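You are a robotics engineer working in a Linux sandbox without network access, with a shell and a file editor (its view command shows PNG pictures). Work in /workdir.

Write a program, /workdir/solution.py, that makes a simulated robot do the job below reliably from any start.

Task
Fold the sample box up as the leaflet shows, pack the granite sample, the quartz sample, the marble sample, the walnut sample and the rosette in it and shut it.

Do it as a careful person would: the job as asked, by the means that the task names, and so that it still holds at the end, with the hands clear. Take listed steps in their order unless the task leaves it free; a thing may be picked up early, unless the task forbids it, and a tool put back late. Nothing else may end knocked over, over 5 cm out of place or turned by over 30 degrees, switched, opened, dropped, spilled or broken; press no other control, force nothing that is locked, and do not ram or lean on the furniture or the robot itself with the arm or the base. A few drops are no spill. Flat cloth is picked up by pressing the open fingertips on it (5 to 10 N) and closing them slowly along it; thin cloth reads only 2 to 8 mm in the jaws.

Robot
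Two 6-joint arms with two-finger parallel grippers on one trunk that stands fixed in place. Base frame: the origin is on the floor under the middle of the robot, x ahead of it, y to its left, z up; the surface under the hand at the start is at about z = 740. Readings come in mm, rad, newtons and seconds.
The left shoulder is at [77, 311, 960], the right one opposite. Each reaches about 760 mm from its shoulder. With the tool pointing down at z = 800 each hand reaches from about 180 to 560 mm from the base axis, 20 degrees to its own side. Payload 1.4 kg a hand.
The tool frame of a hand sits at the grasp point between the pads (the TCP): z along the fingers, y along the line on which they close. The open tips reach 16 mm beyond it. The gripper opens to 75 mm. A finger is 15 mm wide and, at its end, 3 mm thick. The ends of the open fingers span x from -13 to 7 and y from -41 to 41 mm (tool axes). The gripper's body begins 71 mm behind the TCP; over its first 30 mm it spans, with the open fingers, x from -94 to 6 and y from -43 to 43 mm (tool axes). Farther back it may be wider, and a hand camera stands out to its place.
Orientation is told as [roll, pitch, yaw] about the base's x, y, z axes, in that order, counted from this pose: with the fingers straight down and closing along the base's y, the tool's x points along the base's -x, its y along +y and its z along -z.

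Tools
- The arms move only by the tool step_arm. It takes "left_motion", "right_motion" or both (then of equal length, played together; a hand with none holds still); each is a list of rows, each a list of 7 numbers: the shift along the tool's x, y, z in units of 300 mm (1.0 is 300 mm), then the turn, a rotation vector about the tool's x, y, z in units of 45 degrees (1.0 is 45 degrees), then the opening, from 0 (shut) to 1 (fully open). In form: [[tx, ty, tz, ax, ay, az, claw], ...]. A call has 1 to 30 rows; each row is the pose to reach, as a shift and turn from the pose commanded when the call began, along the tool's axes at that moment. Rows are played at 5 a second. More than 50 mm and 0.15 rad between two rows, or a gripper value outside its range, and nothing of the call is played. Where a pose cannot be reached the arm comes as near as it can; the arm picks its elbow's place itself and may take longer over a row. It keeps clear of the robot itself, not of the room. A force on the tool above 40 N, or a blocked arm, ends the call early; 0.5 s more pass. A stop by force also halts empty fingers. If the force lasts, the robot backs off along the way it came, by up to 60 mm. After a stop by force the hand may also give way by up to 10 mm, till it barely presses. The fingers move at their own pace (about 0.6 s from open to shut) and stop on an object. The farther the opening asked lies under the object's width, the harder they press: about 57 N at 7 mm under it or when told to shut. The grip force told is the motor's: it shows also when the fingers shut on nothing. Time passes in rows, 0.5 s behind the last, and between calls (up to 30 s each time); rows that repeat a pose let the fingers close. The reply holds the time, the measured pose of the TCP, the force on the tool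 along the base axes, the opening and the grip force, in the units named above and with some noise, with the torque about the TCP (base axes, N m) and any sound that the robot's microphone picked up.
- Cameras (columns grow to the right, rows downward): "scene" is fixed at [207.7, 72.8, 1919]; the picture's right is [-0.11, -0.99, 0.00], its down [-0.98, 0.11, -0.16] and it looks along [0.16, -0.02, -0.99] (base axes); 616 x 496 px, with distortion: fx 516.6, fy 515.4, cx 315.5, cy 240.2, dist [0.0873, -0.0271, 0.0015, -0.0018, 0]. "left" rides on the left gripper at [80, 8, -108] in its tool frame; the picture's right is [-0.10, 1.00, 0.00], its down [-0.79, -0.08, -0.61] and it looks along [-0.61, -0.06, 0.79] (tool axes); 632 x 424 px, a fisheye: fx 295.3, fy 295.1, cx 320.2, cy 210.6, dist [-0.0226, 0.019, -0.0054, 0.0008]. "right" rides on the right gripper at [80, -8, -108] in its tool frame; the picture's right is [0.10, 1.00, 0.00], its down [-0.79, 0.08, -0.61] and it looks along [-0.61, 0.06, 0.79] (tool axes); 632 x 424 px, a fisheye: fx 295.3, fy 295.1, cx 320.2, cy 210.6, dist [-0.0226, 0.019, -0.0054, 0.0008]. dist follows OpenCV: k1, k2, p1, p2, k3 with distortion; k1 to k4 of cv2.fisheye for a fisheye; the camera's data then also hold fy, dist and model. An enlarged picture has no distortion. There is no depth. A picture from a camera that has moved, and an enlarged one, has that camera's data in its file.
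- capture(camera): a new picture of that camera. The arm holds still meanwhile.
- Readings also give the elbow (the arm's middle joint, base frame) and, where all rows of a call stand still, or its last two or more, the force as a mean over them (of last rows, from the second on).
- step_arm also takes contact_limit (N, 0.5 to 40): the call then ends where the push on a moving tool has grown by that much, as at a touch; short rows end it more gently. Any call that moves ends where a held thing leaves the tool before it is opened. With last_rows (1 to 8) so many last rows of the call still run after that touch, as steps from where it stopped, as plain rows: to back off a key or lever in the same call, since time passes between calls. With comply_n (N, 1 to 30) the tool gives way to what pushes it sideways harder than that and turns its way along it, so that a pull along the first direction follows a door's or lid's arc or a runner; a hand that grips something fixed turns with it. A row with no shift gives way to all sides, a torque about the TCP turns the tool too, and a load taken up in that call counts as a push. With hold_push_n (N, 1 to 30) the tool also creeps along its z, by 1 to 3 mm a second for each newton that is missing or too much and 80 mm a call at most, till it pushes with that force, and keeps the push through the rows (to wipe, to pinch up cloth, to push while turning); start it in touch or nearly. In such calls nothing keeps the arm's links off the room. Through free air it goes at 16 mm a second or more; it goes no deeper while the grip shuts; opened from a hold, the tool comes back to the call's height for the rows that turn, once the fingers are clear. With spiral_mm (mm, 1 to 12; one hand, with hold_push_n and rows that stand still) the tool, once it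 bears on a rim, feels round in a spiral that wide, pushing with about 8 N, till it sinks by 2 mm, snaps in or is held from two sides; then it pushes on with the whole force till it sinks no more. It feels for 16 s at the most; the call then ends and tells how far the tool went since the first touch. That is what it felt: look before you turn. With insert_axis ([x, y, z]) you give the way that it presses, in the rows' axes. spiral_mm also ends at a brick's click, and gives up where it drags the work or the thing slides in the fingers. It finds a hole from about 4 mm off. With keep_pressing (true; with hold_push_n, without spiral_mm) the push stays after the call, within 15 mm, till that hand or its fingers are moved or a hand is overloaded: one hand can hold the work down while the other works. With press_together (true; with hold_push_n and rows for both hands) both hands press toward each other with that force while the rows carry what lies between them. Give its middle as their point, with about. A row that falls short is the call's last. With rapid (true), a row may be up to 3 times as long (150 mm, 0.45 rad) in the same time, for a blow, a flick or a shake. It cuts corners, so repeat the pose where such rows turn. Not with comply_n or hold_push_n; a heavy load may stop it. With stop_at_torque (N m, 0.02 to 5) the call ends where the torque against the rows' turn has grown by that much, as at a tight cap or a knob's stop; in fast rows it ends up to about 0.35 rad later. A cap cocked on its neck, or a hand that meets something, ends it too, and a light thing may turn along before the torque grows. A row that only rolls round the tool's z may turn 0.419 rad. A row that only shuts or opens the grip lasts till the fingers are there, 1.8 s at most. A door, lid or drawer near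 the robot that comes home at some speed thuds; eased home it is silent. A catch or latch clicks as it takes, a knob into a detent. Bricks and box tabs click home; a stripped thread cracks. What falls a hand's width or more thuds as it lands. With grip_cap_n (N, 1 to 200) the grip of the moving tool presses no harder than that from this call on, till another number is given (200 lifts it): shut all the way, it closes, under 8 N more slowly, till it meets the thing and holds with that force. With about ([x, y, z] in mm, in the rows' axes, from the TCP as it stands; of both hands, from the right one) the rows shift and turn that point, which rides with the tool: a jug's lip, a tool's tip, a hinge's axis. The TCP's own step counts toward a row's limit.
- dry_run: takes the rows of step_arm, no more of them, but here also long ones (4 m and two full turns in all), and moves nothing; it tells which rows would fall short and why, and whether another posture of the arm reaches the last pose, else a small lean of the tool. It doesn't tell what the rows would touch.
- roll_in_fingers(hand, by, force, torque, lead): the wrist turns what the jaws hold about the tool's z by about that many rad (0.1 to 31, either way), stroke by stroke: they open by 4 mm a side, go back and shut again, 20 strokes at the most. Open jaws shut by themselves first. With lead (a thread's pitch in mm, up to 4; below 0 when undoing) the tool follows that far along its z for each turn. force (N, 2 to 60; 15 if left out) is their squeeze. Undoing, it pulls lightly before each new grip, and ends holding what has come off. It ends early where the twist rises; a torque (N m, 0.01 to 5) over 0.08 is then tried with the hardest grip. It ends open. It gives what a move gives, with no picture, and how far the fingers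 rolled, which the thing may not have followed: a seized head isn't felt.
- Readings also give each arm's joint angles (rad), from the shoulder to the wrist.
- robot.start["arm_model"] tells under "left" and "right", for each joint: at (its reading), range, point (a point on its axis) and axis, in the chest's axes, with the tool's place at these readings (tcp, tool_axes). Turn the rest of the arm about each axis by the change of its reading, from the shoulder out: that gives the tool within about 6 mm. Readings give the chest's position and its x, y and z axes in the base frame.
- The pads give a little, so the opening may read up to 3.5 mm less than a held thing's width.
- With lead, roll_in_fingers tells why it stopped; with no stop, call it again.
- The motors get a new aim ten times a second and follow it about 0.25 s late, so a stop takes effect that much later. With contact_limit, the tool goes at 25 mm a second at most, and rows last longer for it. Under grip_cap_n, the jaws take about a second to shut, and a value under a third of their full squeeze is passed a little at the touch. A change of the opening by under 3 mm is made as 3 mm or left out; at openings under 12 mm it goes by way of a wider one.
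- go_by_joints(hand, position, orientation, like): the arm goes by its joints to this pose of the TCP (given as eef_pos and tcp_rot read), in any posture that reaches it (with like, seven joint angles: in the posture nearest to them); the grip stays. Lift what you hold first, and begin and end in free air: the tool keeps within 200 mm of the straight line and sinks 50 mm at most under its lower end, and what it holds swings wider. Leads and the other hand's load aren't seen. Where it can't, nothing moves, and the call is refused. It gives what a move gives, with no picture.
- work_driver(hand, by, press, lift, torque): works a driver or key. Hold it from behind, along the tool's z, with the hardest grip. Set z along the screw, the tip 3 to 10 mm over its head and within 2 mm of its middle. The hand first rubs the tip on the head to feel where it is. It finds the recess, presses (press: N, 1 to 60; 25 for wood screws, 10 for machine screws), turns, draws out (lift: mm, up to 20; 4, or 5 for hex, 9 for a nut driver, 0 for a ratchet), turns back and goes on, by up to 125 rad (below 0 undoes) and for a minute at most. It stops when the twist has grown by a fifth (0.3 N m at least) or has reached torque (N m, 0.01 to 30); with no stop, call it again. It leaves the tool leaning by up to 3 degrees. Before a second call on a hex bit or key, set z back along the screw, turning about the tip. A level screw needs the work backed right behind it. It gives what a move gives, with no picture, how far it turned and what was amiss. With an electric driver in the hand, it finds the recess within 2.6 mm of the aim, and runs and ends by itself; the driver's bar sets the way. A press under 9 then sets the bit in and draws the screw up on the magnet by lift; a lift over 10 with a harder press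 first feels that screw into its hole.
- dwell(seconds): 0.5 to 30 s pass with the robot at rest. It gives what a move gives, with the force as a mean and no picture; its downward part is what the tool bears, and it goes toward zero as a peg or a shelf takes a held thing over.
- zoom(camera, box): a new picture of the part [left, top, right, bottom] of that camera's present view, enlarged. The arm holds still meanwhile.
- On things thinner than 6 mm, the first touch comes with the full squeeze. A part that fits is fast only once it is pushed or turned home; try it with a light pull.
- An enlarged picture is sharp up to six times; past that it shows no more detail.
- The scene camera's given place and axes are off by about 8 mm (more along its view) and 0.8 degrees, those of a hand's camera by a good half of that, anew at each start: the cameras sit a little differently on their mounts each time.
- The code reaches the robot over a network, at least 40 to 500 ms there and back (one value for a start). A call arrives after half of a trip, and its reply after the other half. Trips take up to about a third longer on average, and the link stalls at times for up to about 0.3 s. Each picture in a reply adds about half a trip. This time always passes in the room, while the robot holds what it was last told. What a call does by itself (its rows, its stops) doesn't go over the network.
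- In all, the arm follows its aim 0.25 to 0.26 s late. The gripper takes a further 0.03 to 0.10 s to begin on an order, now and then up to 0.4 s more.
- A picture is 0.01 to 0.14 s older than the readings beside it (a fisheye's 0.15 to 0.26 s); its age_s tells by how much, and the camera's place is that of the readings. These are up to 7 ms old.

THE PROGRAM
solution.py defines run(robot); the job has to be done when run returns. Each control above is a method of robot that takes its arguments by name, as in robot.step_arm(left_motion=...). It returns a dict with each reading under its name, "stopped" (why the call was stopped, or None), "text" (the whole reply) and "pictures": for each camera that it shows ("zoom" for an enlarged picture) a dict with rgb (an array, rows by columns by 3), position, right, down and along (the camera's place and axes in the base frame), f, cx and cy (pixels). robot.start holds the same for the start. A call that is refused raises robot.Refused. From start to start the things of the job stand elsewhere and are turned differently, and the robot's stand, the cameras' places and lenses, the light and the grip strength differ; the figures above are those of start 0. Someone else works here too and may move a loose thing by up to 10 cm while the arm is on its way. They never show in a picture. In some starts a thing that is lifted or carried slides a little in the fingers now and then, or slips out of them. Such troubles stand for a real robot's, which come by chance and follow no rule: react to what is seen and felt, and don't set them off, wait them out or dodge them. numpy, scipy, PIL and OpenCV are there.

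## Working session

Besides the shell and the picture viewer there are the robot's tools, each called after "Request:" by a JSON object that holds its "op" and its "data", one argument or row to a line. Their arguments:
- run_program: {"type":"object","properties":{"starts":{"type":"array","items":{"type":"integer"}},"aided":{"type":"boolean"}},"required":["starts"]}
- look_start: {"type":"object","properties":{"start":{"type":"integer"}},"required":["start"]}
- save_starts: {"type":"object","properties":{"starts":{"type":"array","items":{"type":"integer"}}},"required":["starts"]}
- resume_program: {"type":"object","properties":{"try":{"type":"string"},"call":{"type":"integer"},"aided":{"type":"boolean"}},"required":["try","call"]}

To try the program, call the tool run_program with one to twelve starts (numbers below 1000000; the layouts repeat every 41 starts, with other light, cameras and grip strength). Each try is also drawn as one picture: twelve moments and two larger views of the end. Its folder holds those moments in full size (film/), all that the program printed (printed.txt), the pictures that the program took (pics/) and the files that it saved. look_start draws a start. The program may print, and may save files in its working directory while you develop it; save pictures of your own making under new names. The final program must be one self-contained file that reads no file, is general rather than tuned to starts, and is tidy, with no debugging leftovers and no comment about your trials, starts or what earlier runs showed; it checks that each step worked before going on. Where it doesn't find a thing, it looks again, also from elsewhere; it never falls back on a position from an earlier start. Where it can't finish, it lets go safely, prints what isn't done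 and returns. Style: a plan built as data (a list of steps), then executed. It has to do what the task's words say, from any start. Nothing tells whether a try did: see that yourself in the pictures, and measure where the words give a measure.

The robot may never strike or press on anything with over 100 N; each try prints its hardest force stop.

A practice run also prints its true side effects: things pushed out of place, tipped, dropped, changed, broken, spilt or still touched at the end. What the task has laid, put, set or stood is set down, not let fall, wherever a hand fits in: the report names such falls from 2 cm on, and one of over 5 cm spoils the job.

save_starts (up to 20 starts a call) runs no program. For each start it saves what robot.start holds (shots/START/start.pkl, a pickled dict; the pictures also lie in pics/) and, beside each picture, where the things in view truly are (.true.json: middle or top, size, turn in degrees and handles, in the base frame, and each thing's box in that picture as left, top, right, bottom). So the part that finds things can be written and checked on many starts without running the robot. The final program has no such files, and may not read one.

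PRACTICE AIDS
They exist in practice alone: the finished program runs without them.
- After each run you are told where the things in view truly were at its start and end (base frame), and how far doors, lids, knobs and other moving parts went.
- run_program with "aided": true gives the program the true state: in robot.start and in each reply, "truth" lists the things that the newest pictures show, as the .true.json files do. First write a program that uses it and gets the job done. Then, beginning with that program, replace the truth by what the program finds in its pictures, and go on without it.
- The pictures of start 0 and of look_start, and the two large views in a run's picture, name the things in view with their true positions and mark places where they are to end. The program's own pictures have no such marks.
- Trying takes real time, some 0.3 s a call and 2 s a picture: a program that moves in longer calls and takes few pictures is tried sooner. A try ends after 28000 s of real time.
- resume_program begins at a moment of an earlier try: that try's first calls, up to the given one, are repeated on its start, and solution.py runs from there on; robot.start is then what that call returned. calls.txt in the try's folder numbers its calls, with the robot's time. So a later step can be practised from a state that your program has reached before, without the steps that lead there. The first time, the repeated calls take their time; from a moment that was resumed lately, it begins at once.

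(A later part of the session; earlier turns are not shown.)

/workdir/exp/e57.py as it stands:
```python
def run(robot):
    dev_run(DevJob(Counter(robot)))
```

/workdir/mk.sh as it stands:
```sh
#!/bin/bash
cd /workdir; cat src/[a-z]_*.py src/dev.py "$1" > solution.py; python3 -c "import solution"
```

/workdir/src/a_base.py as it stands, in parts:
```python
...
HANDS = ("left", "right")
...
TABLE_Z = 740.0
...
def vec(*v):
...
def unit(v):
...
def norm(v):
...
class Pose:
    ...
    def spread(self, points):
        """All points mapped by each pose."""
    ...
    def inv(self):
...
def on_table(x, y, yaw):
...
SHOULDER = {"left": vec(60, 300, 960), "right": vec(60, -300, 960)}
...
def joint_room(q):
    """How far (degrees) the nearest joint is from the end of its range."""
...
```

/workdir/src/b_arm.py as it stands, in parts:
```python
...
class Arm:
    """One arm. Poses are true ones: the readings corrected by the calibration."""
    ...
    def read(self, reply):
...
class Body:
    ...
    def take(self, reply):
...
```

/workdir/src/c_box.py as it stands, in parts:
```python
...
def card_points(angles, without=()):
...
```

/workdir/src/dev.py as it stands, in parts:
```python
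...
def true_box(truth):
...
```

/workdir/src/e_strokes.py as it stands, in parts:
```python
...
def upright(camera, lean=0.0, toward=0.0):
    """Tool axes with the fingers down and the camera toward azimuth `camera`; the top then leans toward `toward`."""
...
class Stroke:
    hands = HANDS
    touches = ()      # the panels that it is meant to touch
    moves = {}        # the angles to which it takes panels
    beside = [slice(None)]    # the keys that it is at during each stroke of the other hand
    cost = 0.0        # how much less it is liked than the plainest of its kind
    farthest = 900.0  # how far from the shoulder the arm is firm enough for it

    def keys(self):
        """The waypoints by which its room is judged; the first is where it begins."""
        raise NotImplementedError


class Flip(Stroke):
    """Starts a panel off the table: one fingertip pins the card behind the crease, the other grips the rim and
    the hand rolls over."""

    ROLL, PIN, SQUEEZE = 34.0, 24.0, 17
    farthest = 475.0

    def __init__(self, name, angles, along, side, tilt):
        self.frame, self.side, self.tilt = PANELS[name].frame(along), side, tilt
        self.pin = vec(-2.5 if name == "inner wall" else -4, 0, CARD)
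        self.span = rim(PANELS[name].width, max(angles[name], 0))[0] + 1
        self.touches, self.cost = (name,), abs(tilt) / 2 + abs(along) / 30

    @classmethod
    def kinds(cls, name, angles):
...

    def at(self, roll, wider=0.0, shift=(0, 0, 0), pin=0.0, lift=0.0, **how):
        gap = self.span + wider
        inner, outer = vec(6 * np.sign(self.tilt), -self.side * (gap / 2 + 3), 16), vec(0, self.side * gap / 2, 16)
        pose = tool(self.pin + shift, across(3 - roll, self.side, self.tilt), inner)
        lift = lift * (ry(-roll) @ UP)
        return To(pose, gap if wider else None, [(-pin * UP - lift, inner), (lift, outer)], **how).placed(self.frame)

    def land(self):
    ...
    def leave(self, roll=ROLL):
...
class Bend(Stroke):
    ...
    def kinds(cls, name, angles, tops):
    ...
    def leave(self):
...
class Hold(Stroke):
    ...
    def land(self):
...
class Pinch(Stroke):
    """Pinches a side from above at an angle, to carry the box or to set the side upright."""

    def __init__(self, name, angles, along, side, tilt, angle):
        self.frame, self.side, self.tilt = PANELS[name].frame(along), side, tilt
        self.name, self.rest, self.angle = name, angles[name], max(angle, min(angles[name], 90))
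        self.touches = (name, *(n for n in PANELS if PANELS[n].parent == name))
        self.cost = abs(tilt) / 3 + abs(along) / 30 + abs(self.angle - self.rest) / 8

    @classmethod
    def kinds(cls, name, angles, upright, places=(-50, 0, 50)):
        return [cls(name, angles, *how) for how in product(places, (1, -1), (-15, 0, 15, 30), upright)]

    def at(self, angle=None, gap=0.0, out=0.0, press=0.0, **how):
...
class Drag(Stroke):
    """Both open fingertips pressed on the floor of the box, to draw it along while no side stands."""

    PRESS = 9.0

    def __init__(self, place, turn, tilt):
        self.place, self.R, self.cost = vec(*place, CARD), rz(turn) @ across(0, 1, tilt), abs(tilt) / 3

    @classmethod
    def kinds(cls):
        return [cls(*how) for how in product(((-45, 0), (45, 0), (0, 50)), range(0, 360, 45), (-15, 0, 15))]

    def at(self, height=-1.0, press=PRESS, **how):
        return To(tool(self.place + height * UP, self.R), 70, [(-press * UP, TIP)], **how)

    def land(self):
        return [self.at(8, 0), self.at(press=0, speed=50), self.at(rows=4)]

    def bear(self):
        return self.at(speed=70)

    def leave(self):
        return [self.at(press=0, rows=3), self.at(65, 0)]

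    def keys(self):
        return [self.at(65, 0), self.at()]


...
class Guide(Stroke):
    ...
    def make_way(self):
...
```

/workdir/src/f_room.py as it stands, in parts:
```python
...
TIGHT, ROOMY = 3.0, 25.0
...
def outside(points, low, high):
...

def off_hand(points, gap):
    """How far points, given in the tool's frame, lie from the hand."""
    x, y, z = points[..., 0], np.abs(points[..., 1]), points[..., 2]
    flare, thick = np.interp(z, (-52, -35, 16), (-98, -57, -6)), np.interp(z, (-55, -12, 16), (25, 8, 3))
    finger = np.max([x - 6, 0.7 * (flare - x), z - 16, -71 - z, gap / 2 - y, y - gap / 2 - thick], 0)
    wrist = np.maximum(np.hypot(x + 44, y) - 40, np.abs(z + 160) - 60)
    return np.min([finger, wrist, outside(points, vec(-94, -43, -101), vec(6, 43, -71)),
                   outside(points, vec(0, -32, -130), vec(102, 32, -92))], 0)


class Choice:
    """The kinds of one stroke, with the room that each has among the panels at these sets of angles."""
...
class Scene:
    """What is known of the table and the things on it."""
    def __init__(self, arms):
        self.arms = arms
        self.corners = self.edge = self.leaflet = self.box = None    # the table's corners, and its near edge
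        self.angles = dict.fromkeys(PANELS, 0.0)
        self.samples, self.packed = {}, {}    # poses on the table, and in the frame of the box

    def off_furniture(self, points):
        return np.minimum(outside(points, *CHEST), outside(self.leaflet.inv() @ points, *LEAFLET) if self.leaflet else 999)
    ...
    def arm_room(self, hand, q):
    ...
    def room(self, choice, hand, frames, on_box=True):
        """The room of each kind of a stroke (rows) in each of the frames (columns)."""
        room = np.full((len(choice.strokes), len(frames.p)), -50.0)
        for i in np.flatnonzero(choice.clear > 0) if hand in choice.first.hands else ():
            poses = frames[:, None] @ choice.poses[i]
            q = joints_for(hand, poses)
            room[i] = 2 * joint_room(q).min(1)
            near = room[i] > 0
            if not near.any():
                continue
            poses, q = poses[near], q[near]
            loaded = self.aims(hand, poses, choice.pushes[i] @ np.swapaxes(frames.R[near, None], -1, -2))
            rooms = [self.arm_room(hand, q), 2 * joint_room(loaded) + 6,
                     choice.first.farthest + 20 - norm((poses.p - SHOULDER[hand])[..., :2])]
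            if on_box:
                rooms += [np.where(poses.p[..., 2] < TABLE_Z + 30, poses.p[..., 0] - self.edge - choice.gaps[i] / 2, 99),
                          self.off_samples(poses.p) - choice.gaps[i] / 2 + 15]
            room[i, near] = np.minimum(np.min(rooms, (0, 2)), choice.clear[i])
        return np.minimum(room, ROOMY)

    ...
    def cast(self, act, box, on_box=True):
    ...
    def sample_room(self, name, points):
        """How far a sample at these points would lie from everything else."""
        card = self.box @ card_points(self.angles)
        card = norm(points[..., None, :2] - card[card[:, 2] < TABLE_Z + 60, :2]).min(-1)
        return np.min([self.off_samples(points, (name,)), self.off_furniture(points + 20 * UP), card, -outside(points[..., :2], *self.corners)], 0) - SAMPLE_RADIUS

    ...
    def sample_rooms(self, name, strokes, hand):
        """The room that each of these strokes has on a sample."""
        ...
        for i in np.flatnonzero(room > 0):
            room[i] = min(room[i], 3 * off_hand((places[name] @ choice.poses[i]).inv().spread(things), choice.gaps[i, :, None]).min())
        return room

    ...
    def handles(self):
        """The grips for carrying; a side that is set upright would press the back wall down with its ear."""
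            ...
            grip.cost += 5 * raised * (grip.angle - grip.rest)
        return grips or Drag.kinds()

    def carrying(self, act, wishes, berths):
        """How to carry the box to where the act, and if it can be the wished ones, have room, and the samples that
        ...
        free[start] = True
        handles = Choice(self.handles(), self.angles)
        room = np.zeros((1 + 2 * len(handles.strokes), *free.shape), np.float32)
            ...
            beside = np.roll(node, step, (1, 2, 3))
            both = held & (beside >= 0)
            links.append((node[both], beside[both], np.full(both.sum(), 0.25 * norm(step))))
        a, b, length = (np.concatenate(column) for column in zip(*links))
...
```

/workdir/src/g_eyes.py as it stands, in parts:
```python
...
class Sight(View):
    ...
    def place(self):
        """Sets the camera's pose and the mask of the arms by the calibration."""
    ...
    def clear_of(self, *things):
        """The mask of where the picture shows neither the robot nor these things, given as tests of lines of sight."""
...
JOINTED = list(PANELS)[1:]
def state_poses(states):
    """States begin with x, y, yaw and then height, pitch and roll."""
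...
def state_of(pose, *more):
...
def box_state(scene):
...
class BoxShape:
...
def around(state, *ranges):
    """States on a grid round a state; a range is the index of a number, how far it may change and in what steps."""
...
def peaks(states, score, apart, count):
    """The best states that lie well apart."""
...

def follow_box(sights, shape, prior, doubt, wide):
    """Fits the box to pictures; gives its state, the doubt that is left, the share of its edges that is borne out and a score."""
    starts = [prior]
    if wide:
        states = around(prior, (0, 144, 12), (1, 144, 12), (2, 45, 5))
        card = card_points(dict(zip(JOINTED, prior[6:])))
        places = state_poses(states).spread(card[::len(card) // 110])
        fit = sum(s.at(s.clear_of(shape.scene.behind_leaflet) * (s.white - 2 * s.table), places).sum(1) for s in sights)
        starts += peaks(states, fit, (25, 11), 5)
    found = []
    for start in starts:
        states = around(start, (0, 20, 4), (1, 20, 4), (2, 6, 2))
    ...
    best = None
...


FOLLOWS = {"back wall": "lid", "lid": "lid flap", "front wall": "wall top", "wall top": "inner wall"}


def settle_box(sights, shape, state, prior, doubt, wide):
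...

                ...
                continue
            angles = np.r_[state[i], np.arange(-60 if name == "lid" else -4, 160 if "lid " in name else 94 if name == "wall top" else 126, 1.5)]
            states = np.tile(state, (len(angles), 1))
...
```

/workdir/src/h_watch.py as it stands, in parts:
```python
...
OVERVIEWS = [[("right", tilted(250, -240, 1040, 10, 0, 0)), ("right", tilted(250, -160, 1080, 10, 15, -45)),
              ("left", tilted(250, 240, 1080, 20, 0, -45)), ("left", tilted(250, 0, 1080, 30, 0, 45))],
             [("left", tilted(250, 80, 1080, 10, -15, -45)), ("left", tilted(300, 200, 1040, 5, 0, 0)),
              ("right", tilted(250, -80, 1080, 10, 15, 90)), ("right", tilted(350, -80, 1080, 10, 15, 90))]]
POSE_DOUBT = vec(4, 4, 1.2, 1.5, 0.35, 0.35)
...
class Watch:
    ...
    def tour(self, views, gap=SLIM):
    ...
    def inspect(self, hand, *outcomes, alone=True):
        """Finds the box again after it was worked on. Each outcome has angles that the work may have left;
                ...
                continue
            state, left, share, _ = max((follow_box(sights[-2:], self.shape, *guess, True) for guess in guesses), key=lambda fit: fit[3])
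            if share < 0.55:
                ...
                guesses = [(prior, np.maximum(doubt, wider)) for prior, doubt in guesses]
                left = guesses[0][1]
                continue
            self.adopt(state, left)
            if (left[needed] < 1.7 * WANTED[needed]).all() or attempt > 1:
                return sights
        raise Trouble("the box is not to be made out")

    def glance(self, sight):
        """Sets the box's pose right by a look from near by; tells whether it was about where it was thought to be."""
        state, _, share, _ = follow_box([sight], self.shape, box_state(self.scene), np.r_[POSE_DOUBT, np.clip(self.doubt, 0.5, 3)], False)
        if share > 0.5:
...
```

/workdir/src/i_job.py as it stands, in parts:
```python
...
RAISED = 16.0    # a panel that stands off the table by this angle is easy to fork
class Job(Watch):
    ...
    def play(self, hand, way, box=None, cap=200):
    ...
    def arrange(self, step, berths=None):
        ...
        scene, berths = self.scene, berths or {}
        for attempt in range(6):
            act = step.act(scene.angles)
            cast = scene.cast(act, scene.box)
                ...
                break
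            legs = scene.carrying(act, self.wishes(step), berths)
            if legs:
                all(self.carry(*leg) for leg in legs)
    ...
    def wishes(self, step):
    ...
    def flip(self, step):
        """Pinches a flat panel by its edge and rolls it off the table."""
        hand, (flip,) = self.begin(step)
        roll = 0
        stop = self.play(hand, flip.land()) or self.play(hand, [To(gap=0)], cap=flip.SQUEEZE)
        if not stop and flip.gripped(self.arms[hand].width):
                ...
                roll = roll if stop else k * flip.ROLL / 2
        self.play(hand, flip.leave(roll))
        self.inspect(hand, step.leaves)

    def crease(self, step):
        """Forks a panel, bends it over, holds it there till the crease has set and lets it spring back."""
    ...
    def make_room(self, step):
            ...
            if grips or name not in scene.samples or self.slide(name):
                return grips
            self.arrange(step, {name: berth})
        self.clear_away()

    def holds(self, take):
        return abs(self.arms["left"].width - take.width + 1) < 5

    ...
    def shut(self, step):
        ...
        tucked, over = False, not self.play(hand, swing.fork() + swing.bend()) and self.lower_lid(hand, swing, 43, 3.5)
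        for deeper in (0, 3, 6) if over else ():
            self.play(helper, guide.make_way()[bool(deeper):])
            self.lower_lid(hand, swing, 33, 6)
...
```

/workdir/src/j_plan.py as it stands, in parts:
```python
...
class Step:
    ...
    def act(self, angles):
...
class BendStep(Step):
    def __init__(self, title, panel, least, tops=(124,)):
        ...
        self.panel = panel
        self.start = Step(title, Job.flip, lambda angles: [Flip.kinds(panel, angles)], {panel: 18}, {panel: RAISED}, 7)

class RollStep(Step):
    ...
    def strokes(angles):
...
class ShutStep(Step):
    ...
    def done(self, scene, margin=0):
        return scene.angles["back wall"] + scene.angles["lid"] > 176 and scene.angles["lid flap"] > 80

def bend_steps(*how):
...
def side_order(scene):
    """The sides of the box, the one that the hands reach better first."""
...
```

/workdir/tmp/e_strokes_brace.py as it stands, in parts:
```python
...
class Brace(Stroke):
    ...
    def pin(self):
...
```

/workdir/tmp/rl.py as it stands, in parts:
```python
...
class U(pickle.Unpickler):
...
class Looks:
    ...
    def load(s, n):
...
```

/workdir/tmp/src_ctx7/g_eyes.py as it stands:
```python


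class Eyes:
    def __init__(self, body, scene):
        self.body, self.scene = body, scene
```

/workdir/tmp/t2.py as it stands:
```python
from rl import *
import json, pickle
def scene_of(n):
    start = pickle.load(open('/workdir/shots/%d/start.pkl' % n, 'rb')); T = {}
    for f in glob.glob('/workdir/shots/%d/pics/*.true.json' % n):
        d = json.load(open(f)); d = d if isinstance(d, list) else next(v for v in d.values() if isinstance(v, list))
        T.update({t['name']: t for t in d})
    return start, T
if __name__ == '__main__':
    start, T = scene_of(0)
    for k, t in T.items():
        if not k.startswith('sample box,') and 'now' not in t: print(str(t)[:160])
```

```bash
cd /workdir; python3 - <<'E'
import re
def sub(f, *pairs):
    s = open(f).read()
    for a, b in pairs:
        assert s.count(a) == 1, (f, a, s.count(a))
        s = s.replace(a, b)
    open(f, 'w').write(s)
sub('src/e_strokes.py',
('''    farthest = 900.0  # how far from the shoulder the arm is firm enough for it

    def keys(self):
        """The waypoints by which its room is judged; the first is where it begins."""
        raise NotImplementedError
''', '''
    def keys(self):
        """The waypoints by which its room is judged; the first is where it begins."""
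        raise NotImplementedError

    def firmness(self, hand, poses, slips):
        """How firm the arm is for it at these poses, counted as room, after so many slips."""
        return np.full(poses.p.shape[:-1], np.inf)
'''),
('''    ROLL, PIN, SQUEEZE = 34.0, 24.0, 17
    farthest = 475.0
''', '''    ROLL, PIN, SQUEEZE = 34.0, 24.0, 17
'''),
('''    def at(self, roll, wider=0.0, shift=(0, 0, 0), pin=0.0, lift=0.0, **how):
''', '''    def firmness(self, hand, poses, slips):
        """The grip holds less well far from the shoulder and where the hand rolls toward it."""
        reach = (poses.p - SHOULDER[hand])[..., :2]
        inward = self.side * (unit(reach) * unit(poses.R[..., :2, 1])).sum(-1)
        return np.minimum(495 - norm(reach), np.interp(slips, (0, 3), (17, 4)) + 60 * np.maximum(0.6 - inward, 0))

    def pin_back(self, by):
        """With the pin farther from the crease, the squeeze helps to lift the panel."""
        self.pin[0] -= by
        self.span += by

    def at(self, roll, wider=0.0, shift=(0, 0, 0), pin=0.0, lift=0.0, **how):
'''),
('''    """Pinches a side from above at an angle, to carry the box or to set the side upright."""

''', '''    """Pinches a side from above at an angle, to carry the box or to set the side upright."""

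    turns = True

'''),
('''    PRESS = 9.0

    def __init__(self, place, turn, tilt):''', '''    PRESS = 9.0
    turns = False

    def __init__(self, place, turn, tilt):'''),
)
sub('src/f_room.py',
('''def off_hand(points, gap):
    """How far points, given in the tool's frame, lie from the hand."""
''', '''def off_hand(points, gap, solid=False):
    """How far points, given in the tool's frame, lie from the hand; if `solid`, also from the space between its fingers."""
'''),
('-71 - z, gap / 2 - y, y - gap / 2 - thick], 0)', '-71 - z, gap / 2 - y - 99 * solid, y - gap / 2 - thick], 0)'),
('''        self.samples, self.packed = {}, {}    # poses on the table, and in the frame of the box
''', '''        self.samples, self.packed = {}, {}    # poses on the table, and in the frame of the box
        self.slips = 0                        # how often in a row a rim has slipped from the fingers
'''),
('''            rooms = [self.arm_room(hand, q), 2 * joint_room(loaded) + 6,
                     choice.first.farthest + 20 - norm((poses.p - SHOULDER[hand])[..., :2])]
''', '''            rooms = [self.arm_room(hand, q), 2 * joint_room(loaded) + 6, choice.strokes[i].firmness(hand, poses, self.slips)]
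'''),
('card[card[:, 2] < TABLE_Z + 60, :2]).min(-1)\n', 'card[card[:, 2] < TABLE_Z + 60, :2]).min(-1) - 15\n'),
('.inv().spread(things), choice.gaps[i, :, None]).min())', '.inv().spread(things), choice.gaps[i, :, None], True).min())'),
('''        return grips or Drag.kinds()

    def carrying(self, act, wishes, berths):''', '''        return grips

    def carrying(self, handles, act, wishes, berths):'''),
('handles = Choice(self.handles(), self.angles)', 'handles = Choice(handles, self.angles)'),
('both = held & (beside >= 0)\n', 'both = held & (beside >= 0) & (handles.first.turns or step[2] == 0)\n'),
)
sub('src/i_job.py',
('''            legs = scene.carrying(act, self.wishes(step), berths)
''', '''            handles = scene.handles() or cast.room <= TIGHT and Drag.kinds()
            legs = handles and scene.carrying(handles, act, self.wishes(step), berths)
'''),
('''        roll = 0
        stop = self.play(hand, flip.land())''', '''        roll, before = 0, self.scene.angles[flip.touches[0]]
        flip.pin_back(12 * (self.scene.slips % 2) * ("side" in flip.touches[0]))
        stop = self.play(hand, flip.land())'''),
('''        self.play(hand, flip.leave(roll))
        self.inspect(hand, step.leaves)
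''', '''        self.play(hand, flip.leave(roll))
        self.inspect(hand, step.leaves)
        self.scene.slips = self.scene.slips + 1 if self.scene.angles[flip.touches[0]] < min(before + 5, RAISED) else 0
'''),
('return abs(self.arms["left"].width - take.width + 1) < 5', 'return -4 < self.arms["left"].width - take.width < 2'),
('for deeper in (0, 3, 6) if over else ():\n            self.play(helper, guide.make_way()[bool(deeper):])', 'for k, deeper in enumerate((2, 5, 8) if over else ()):\n            self.play(helper, guide.make_way()[k > 0:])'),
)
sub('src/j_plan.py',
('{panel: RAISED}, 7)', '{panel: RAISED}, 12)'),
(' > 176 and scene.angles["lid flap"] > 80', ' > 176'),
)
sub('src/g_eyes.py',
('''def follow_box(sights, shape, prior, doubt, wide):
    """Fits the box to pictures; gives its state, the doubt that is left, the share of its edges that is borne out and a score."""
    starts = [prior]
    if wide:
        states = around(prior, (0, 144, 12), (1, 144, 12), (2, 45, 5))
        card = card_points(dict(zip(JOINTED, prior[6:])))
        places = state_poses(states).spread(card[::len(card) // 110])
        fit = sum(s.at(s.clear_of(shape.scene.behind_leaflet) * (s.white - 2 * s.table), places).sum(1) for s in sights)
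        starts += peaks(states, fit, (25, 11), 5)
    found = []
''', '''NEARBY, ANYWHERE = ((0, 144, 12), (1, 144, 12), (2, 45, 5)), ((0, 400, 20), (1, 800, 20), (2, 175, 10))


def rough_places(sights, scene, prior, ranges):
    """The states round a prior at which the box covers the most white and the least wood."""
    states, card = around(prior, *ranges), card_points(dict(zip(JOINTED, prior[6:])))
    states = states[outside(states[:, :2], *scene.corners) <= max(outside(prior[:2], *scene.corners), 0)]
    shown, fit = [s.clear_of(scene.behind_leaflet) * (s.white - 2 * s.table) for s in sights], []
    for part in np.array_split(states, len(states) // 3000 + 1):
        places = state_poses(part).spread(card[::len(card) // 110])
        values = sum(s.at(image, places) for s, image in zip(sights, shown))
        fit.append(np.where(outside(places[..., :2], *scene.corners) < 0, values, values / 2).sum(1))
    return peaks(states, np.concatenate(fit), (25, 11), 5)


def follow_box(sights, shape, prior, doubt, wide=()):
    """Fits the box to pictures, searching for it over the ranges in `wide`; gives its state, the doubt that is left,
    the share of its edges that is borne out and a score."""
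    starts, found = [prior] + (rough_places(sights, shape.scene, prior, wide) if wide else []), []
'''),
('''FOLLOWS = {"back wall": "lid", "lid": "lid flap", "front wall": "wall top", "wall top": "inner wall"}
''', '''FOLLOWS = {"back wall": "lid", "lid": "lid flap", "front wall": "wall top", "wall top": "inner wall"}
STEEPEST = {"lid flap": 93, "wall top": 94, "inner wall": 126, "right lid wing": 112, "left lid wing": 112}
'''),
('160 if "lid " in name else 94 if name == "wall top" else 126, 1.5)]', 'STEEPEST.get(name, 105), 1.5)]'),
)
sub('src/h_watch.py',
('*guess, True) for guess', '*guess, NEARBY) for guess'),
('np.clip(self.doubt, 0.5, 3)], False)', 'np.clip(self.doubt, 0.5, 3)])'),
('''                left = guesses[0][1]
                continue
''', '''                left = guesses[0][1]
                if alone and attempt in (2, 4):
                    self.look_round(guesses, OVERVIEWS[attempt // 4])
                continue
'''),
('''        for attempt in range(6):
            _, hand, pose = min(''', '''        for attempt in range(7):
            _, hand, pose = min('''),
('''    def glance(self, sight):''', '''    def look_round(self, guesses, views):
        """Looks the whole table over for the box and moves the guesses to where it is found."""
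        sights = self.tour(views)
        state, _, share, _ = max((follow_box(sights, self.shape, *guess, ANYWHERE) for guess in guesses), key=lambda fit: fit[3])
        if share > 0.45:
            self.scene.box = on_table(*state[:3])
            for prior, _ in guesses:
                prior[:3] = state[:3]

    def glance(self, sight):'''),
)
E
./mk.sh exp/e57.py; cat tmp/rl.py; grep -n "hunt" runs/102_start4[5-8]/log.txt | cut -c1-100 | head -20; ./lg.sh 102_start74 0 14;  ./lg.sh 102_start51 0 24
```

```text
# run-log loader: L = Looks('100_start43'); d = L.load(591); d['sight']
import sys, glob, pickle, os
sys.path.insert(0, '/workdir')
import solution as S
from solution import *
class U(pickle.Unpickler):
    def persistent_load(self, i): return None if i in ('robot', 'shape') else getattr(S, i)
class Looks:
    def __init__(s, run):
        s.dir = '/workdir/runs/' + run
        s.calls = sorted(int(f.split('_')[-1][:-4]) for f in glob.glob(s.dir + '/look_*.pkl'))
        pics = sorted((f for f in glob.glob(s.dir + '/pics/*.png') if 'zoom' not in f and '/000_' not in f), key=lambda f: int(os.path.basename(f).split('_')[0]))
        s.pics = dict(zip(s.calls, pics[-len(s.calls):]))
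    def load(s, n):
        d = U(open(s.dir + '/look_%03d.pkl' % n, 'rb')).load()
        d['picture']['rgb'] = cv2.imread(s.pics[n])[..., ::-1].copy(); arms = d['scene'].arms
        d['sight'] = Sight(d['picture'], arms[d['hand']], arms[OTHER[d['hand']]])
        d['now'] = {t['name'][11:]: t['now'] for t in d['truth'] if 'now' in t}
        return d
    def state(s, n): return U(open(s.dir + '/state_%d.pkl' % n, 'rb')).load()[0]
def overlay(sight,shape,state,k=1,tol=1.2):
    im=cv2.resize(sight.rgb[...,::-1].copy(),None,fx=k,fy=k,interpolation=cv2.INTER_CUBIC)
    o=shape.outline(state[None],sight.pose.p); m,kind=merits(sight,*o,tol); uv=sight.project(o[0][0])
    for u,mm,kk in zip(uv,m[0],kind[0]):
        if kk: cv2.circle(im,(int((u[0]+.5)*k*16-8),int((u[1]+.5)*k*16-8)),20,((0,200,0) if mm>.4 else (0,0,255)) if kk!=WEAK else ((255,200,0) if mm>.3 else (255,0,255)),-1,cv2.LINE_AA,4)
    return im
def brief(state): return ' '.join('%s=%.0f' % (SHORT[n], a) for n, a in zip(JOINTED, state[6:]) if abs(a) > 1.5)
runs/102_start45/log.txt:3:  #67 hunt qua [361.  48.  37.] gra [260.  57.  11.] wal [462. 127.  29.]
runs/102_start46/log.txt:1:  #63 hunt mar [403. 393.  28.] wal [425. 173.  87.] ros [541. 122.   6.]
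runs/102_start47/log.txt:1:  #63 hunt mar [337.  64.  21.] qua [640. -36.   7.] wal [403. 150.   4.]
runs/102_start47/log.txt:194:  #633 hunt mar [336.  76.   9.] qua [509.  -8. -10.] ros [518. 106.  2
runs/102_start48/log.txt:1:  #63 hunt qua [402. 327. -37.] wal [361. 174. -77.] mar [492. 166.  16.]
runs/102_start48/log.txt:208:  #661 hunt ros [593. 251. -37.] wal [392. 147. -75.]
[63 cpu=28] step 0 fold the right side up
 begin r Flip(side=1,tilt=15,span=52)
 #73 I x1 box [518. 1. 144.] err 0,-1/0.0 RS=8(8)
[73 cpu=30] step 0 fold the right side up (try 2)
 carry r Drag 0 [518. 1. 144.] -> [ 428. -174. -81.]
 #101 LOST RS=8
 FAULT Trouble('the box is not to be made out') 
 let go
 #128 LOST RS=8
 let go
 #156 LOST RS=8
 let go
 #184 LOST RS=8
 let go
[63 cpu=29] step 0 fold the right side up
 begin r Flip(side=1,tilt=0,span=52)
 #73 I x1 box [ 455. -200. -171.] err 1,2/0.1 RS=11(12)
[73 cpu=31] step 0 fold the right side up (try 2)
 begin r Flip(side=-1,tilt=0,span=52)
 #83 I x1 box [ 453. -201. -171.] err 1,3/0.1 RS=19(20)
[83 cpu=33] step 1 fold the right side up
 carry r Drag 0 [ 453. -201. -171.] -> [ 453. -166. 129.]
 #107 LOST RS=20
 FAULT Trouble('the box is not to be made out') 
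 let go
 #132 LOST RS=20
 let go
 #157 LOST RS=20
 let go
 #182 LOST RS=20
 let go
 #208 LOST RS=20
 let go
 #233 LOST RS=20
 let go
 #258 LOST RS=20
 let go
 #283 LOST RS=20
```

```bash
cd /workdir; sed -i 's/"lid flap": 93, "wall top"/"lid flap": 82, "wall top"/' src/g_eyes.py; ./mk.sh exp/e57.py; cat > tmp/t9.py <<'E'
from rl import *
import time
for run, last, st in (('102_start47', 633, None), ('102_start48', 661, None), ('102_start74', None, 63), ('102_start51', None, 63)):
    L = Looks(run)
    if last:
        calls = [c for c in L.calls if c <= last][-4:]; ds = [L.load(c) for c in calls]; scene = ds[-1]['scene']; sights = [d['sight'] for d in ds]
    else:
        job = L.state(st); scene = job.scene; sights = []
        for c in L.calls[:4]:
            d = L.load(c); s = d['sight']; s.arm = scene.arms[d['hand']]; s.place(); sights.append(s)
    shape = BoxShape(scene); true = box_state(scene)
    for off in ((150, 200, 100), (-100, -250, 180)):
        prior = true.copy(); prior[:3] += off; t = time.time()
        state, _, share, score = follow_box(sights, shape, prior, np.r_[30, 30, 8, POSE_DOUBT[3:], np.full(len(JOINTED), 8.0)], ANYWHERE)
        print(run, (state - true)[:3], 'share %.2f score %.0f  %.1fs' % (share, score, time.time() - t))
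E
cd tmp; /usr/bin/time -f %MkB python3 t9.py
```

```text
bash: /usr/bin/time: No such file or directory
```

```bash
cd /workdir/tmp; python3 t9.py
```

```text
102_start47 [-0.7  1.2  0.3] share 0.65 score 157  12.1s
102_start47 [ -0.6   1.1 360.3] share 0.65 score 157  11.3s
102_start48 [ 4.4 -0.1 -0.3] share 0.61 score 138  12.0s
102_start48 [  4.4  -0.1 359.7] share 0.61 score 136  11.1sTraceback (most recent call last):
  File "/workdir/tmp/t9.py", line 8, in <module>
    job = L.state(st); scene = job.scene; sights = []
  File "/workdir/tmp/rl.py", line 20, in state
    def state(s, n): return U(open(s.dir + '/state_%d.pkl' % n, 'rb')).load()[0]
                            ~~~~~~~~~~~~~~~~~~~~~~~~~~~~~~~~~~~~~~~~~~~~~~~^^
AttributeError: Can't get attribute 'Refused' on <module '__main__' from '/workdir/tmp/t9.py'>
```

```bash
cd /workdir/tmp; python3 - <<'E'
s = open('rl.py').read()
s = s.replace("class U(pickle.Unpickler):\n", "class U(pickle.Unpickler):\n    def find_class(self, m, n): return Exception if n == 'Refused' else super().find_class(m, n)\n")
open('rl.py', 'w').write(s)
E
sed -i "s/('102_start47', 633, None), ('102_start48', 661, None), //" t9.py; python3 t9.py; cd ..; grep -h -A3 "carry r Drag" runs/102_start51/log.txt | head -1; tail -n +1 runs/102_start51/moves.txt | sed -n 11,14p; python3 - <<'E'
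import sys; sys.path.insert(0,'/workdir/tmp')
from rl import *
for run, n in (('102_start74', 101), ('102_start51', 107)):
    L = Looks(run)
    for c in [c for c in L.calls if c <= n][-6:]:
        d = L.load(c); B = true_box(d['truth'])
        if B: print(run, state_of(B)[:3]); break
E
```

```text
102_start74 [ -82.8 -113.2  178.1] share 0.32 score -52  11.3s
102_start74 [-0.1  0.7  0.2] share 0.80 score 297  11.2s
102_start51 [-1.   0.3 -0.1] share 0.72 score 191  11.1s
102_start51 [-1.   0.3 -0.1] share 0.72 score 190  10.4s
  carry r Drag 0 [ 453. -201. -171.] -> [ 453. -166.  129.]
87 r tip [32.7 11.2  3.4] goal [37.5 -7.3  2. ] F [-1.5  4.7  9.1] w 69.1/70 g 0 
88 r tip [-1. 51. 69.] goal [ 0. 50. 68.] F [ 1.2  2.  -1.3] w 69.5/70 g 0 
102_start74 [527. -49. 149.]
102_start51 [ 449. -154. -174.]
```

```bash
cd /workdir; sed -i 's/    return peaks(states, np.concatenate(fit), (25, 11), 5)/    return peaks(states, np.concatenate(fit), (2.1 * ranges[0][2], 2.2 * ranges[2][2]), 5 if ranges is NEARBY else 12)/' src/g_eyes.py; ./mk.sh exp/e57.py; cd tmp; python3 t9.py; cat > t10.py <<'E'
from t2 import *
# first side in place, per layout
for n in range(41):
    start, T = scene_of(n)
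    if 'sample box' not in T: print(n, 'no box'); continue
    arms = {h: Arm(h, start) for h in HANDS}; sc = Scene(arms); B = T['sample box']
    sc.box = on_table(*B['centre'][:2], B['yaw']); sc.edge = 150; sc.corners = vec(150, -700), vec(1000, 500)
    out = []
    for side in side_order(sc):
        flip, bend = bend_steps("", side + " side", 0, (124, 100))
        a, b = sc.cast(flip.act(sc.angles), sc.box), sc.cast(bend.act({**sc.angles, **flip.leaves}), sc.box)
        out.append('%s %.0f/%.0f %.0f/%.0f' % (side[0], a.room, a.score, b.room, b.score))
    print(n, state_of(sc.box)[:3].round(), *out, sep=' | ', end='\n')
E
python3 t10.py | awk -F'|' '{print $1 "|" $2 "|" $3}' | paste - - 
```

```text
102_start74 [-0.1  0.7  0.2] share 0.80 score 299  15.4s
102_start74 [-0.1  0.7  0.2] share 0.80 score 297  14.5s
102_start51 [-1.   0.3 -0.1] share 0.72 score 191  14.3s
102_start51 [-1.   0.3 -0.1] share 0.72 score 190  13.7s
0 | [ 399. -193. -167.] | r 25/25 25/23 	1 | [ 479. -241.  166.] | r 24/23 23/16 
2 | [ 510. -197.  176.] | r 19/12 25/11 	3 | [317. -68. 171.] | l 17/17 25/22 
4 | [ 408. -228. -147.] | r 25/25 25/25 	5 | [ 390.  -84. -159.] | r 25/25 17/15 
6 | [ 432. -182.  155.] | r 25/25 24/24 	7 | [ 407. -121.  157.] | r 25/25 25/25 
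8 | [ 458. -267.   34.] | l 25/25 25/20 	9 | [ 357.  -31. -155.] | l 20/18 25/18 
10 | [ 458. -196. -171.] | r 20/20 25/11 	11 | [ 461.  -12. -154.] | r 25/16 25/18 
12 | [ 370. -249.  164.] | l 17/17 25/22 	13 | [ 484. -233.  170.] | r 21/19 18/13 
14 | [ 462. -242. -165.] | r 22/22 25/11 	15 | [ 429. -228. -169.] | r 25/25 20/20 
16 | [ 364. -126.  155.] | l 17/17 25/22 	17 | [ 512. -198.  165.] | r 22/13 25/11 
18 | [499. -53. 179.] | r 10/1 25/11 	19 | [ 347. -330.  153.] | l 17/17 25/25 
20 | [ 286. -107.  172.] | l 17/17 25/25 	21 | [ 507. -126.  174.] | r 21/12 25/11 
22 | [ 447. -230.  170.] | r 25/25 23/21 	23 | [ 466. -281.  180.] | r 21/21 25/11 
24 | [ 391. -143.  163.] | r 25/25 24/22 	25 | [ 511. -135.  159.] | r 25/18 25/11 
26 | [293.  23. 171.] | l 17/17 25/20 	27 | [ 441. -173. -172.] | r 24/24 22/16 
28 | [ 414. -168. -169.] | r 25/25 22/22 	29 | [ 287. -222.  155.] | l 17/17 25/25 
30 | [ 451. -232. -174.] | r 24/24 12/12 	31 | [ 432. -218.  176.] | r 25/25 24/23 
32 | [ 471. -106. -175.] | r 25/18 25/11 	33 | [523.  12. 146.] | r 10/1 25/11 
34 | [ 402. -234. -158.] | r 25/25 25/24 	35 | [ 461. -154. -154.] | r 15/15 25/11 
36 | [ 445. -253.  174.] | r 25/25 25/20 	37 | [ 414. -230.  151.] | r 25/25 25/25 
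38 | [ 499. -128.  170.] | r 24/15 25/11 	39 | [ 420. -113. -165.] | r 24/24 22/16 
40 | [ 369.  -94. -171.] | l 17/16 25/16 	
```

```bash
cd /workdir
./mk.sh exp/e57.py; free -m
```

```text
               total        used        free      shared  buff/cache   available
Mem:            3984         409        3343          13         477        3575
Swap:              0           0           0
```

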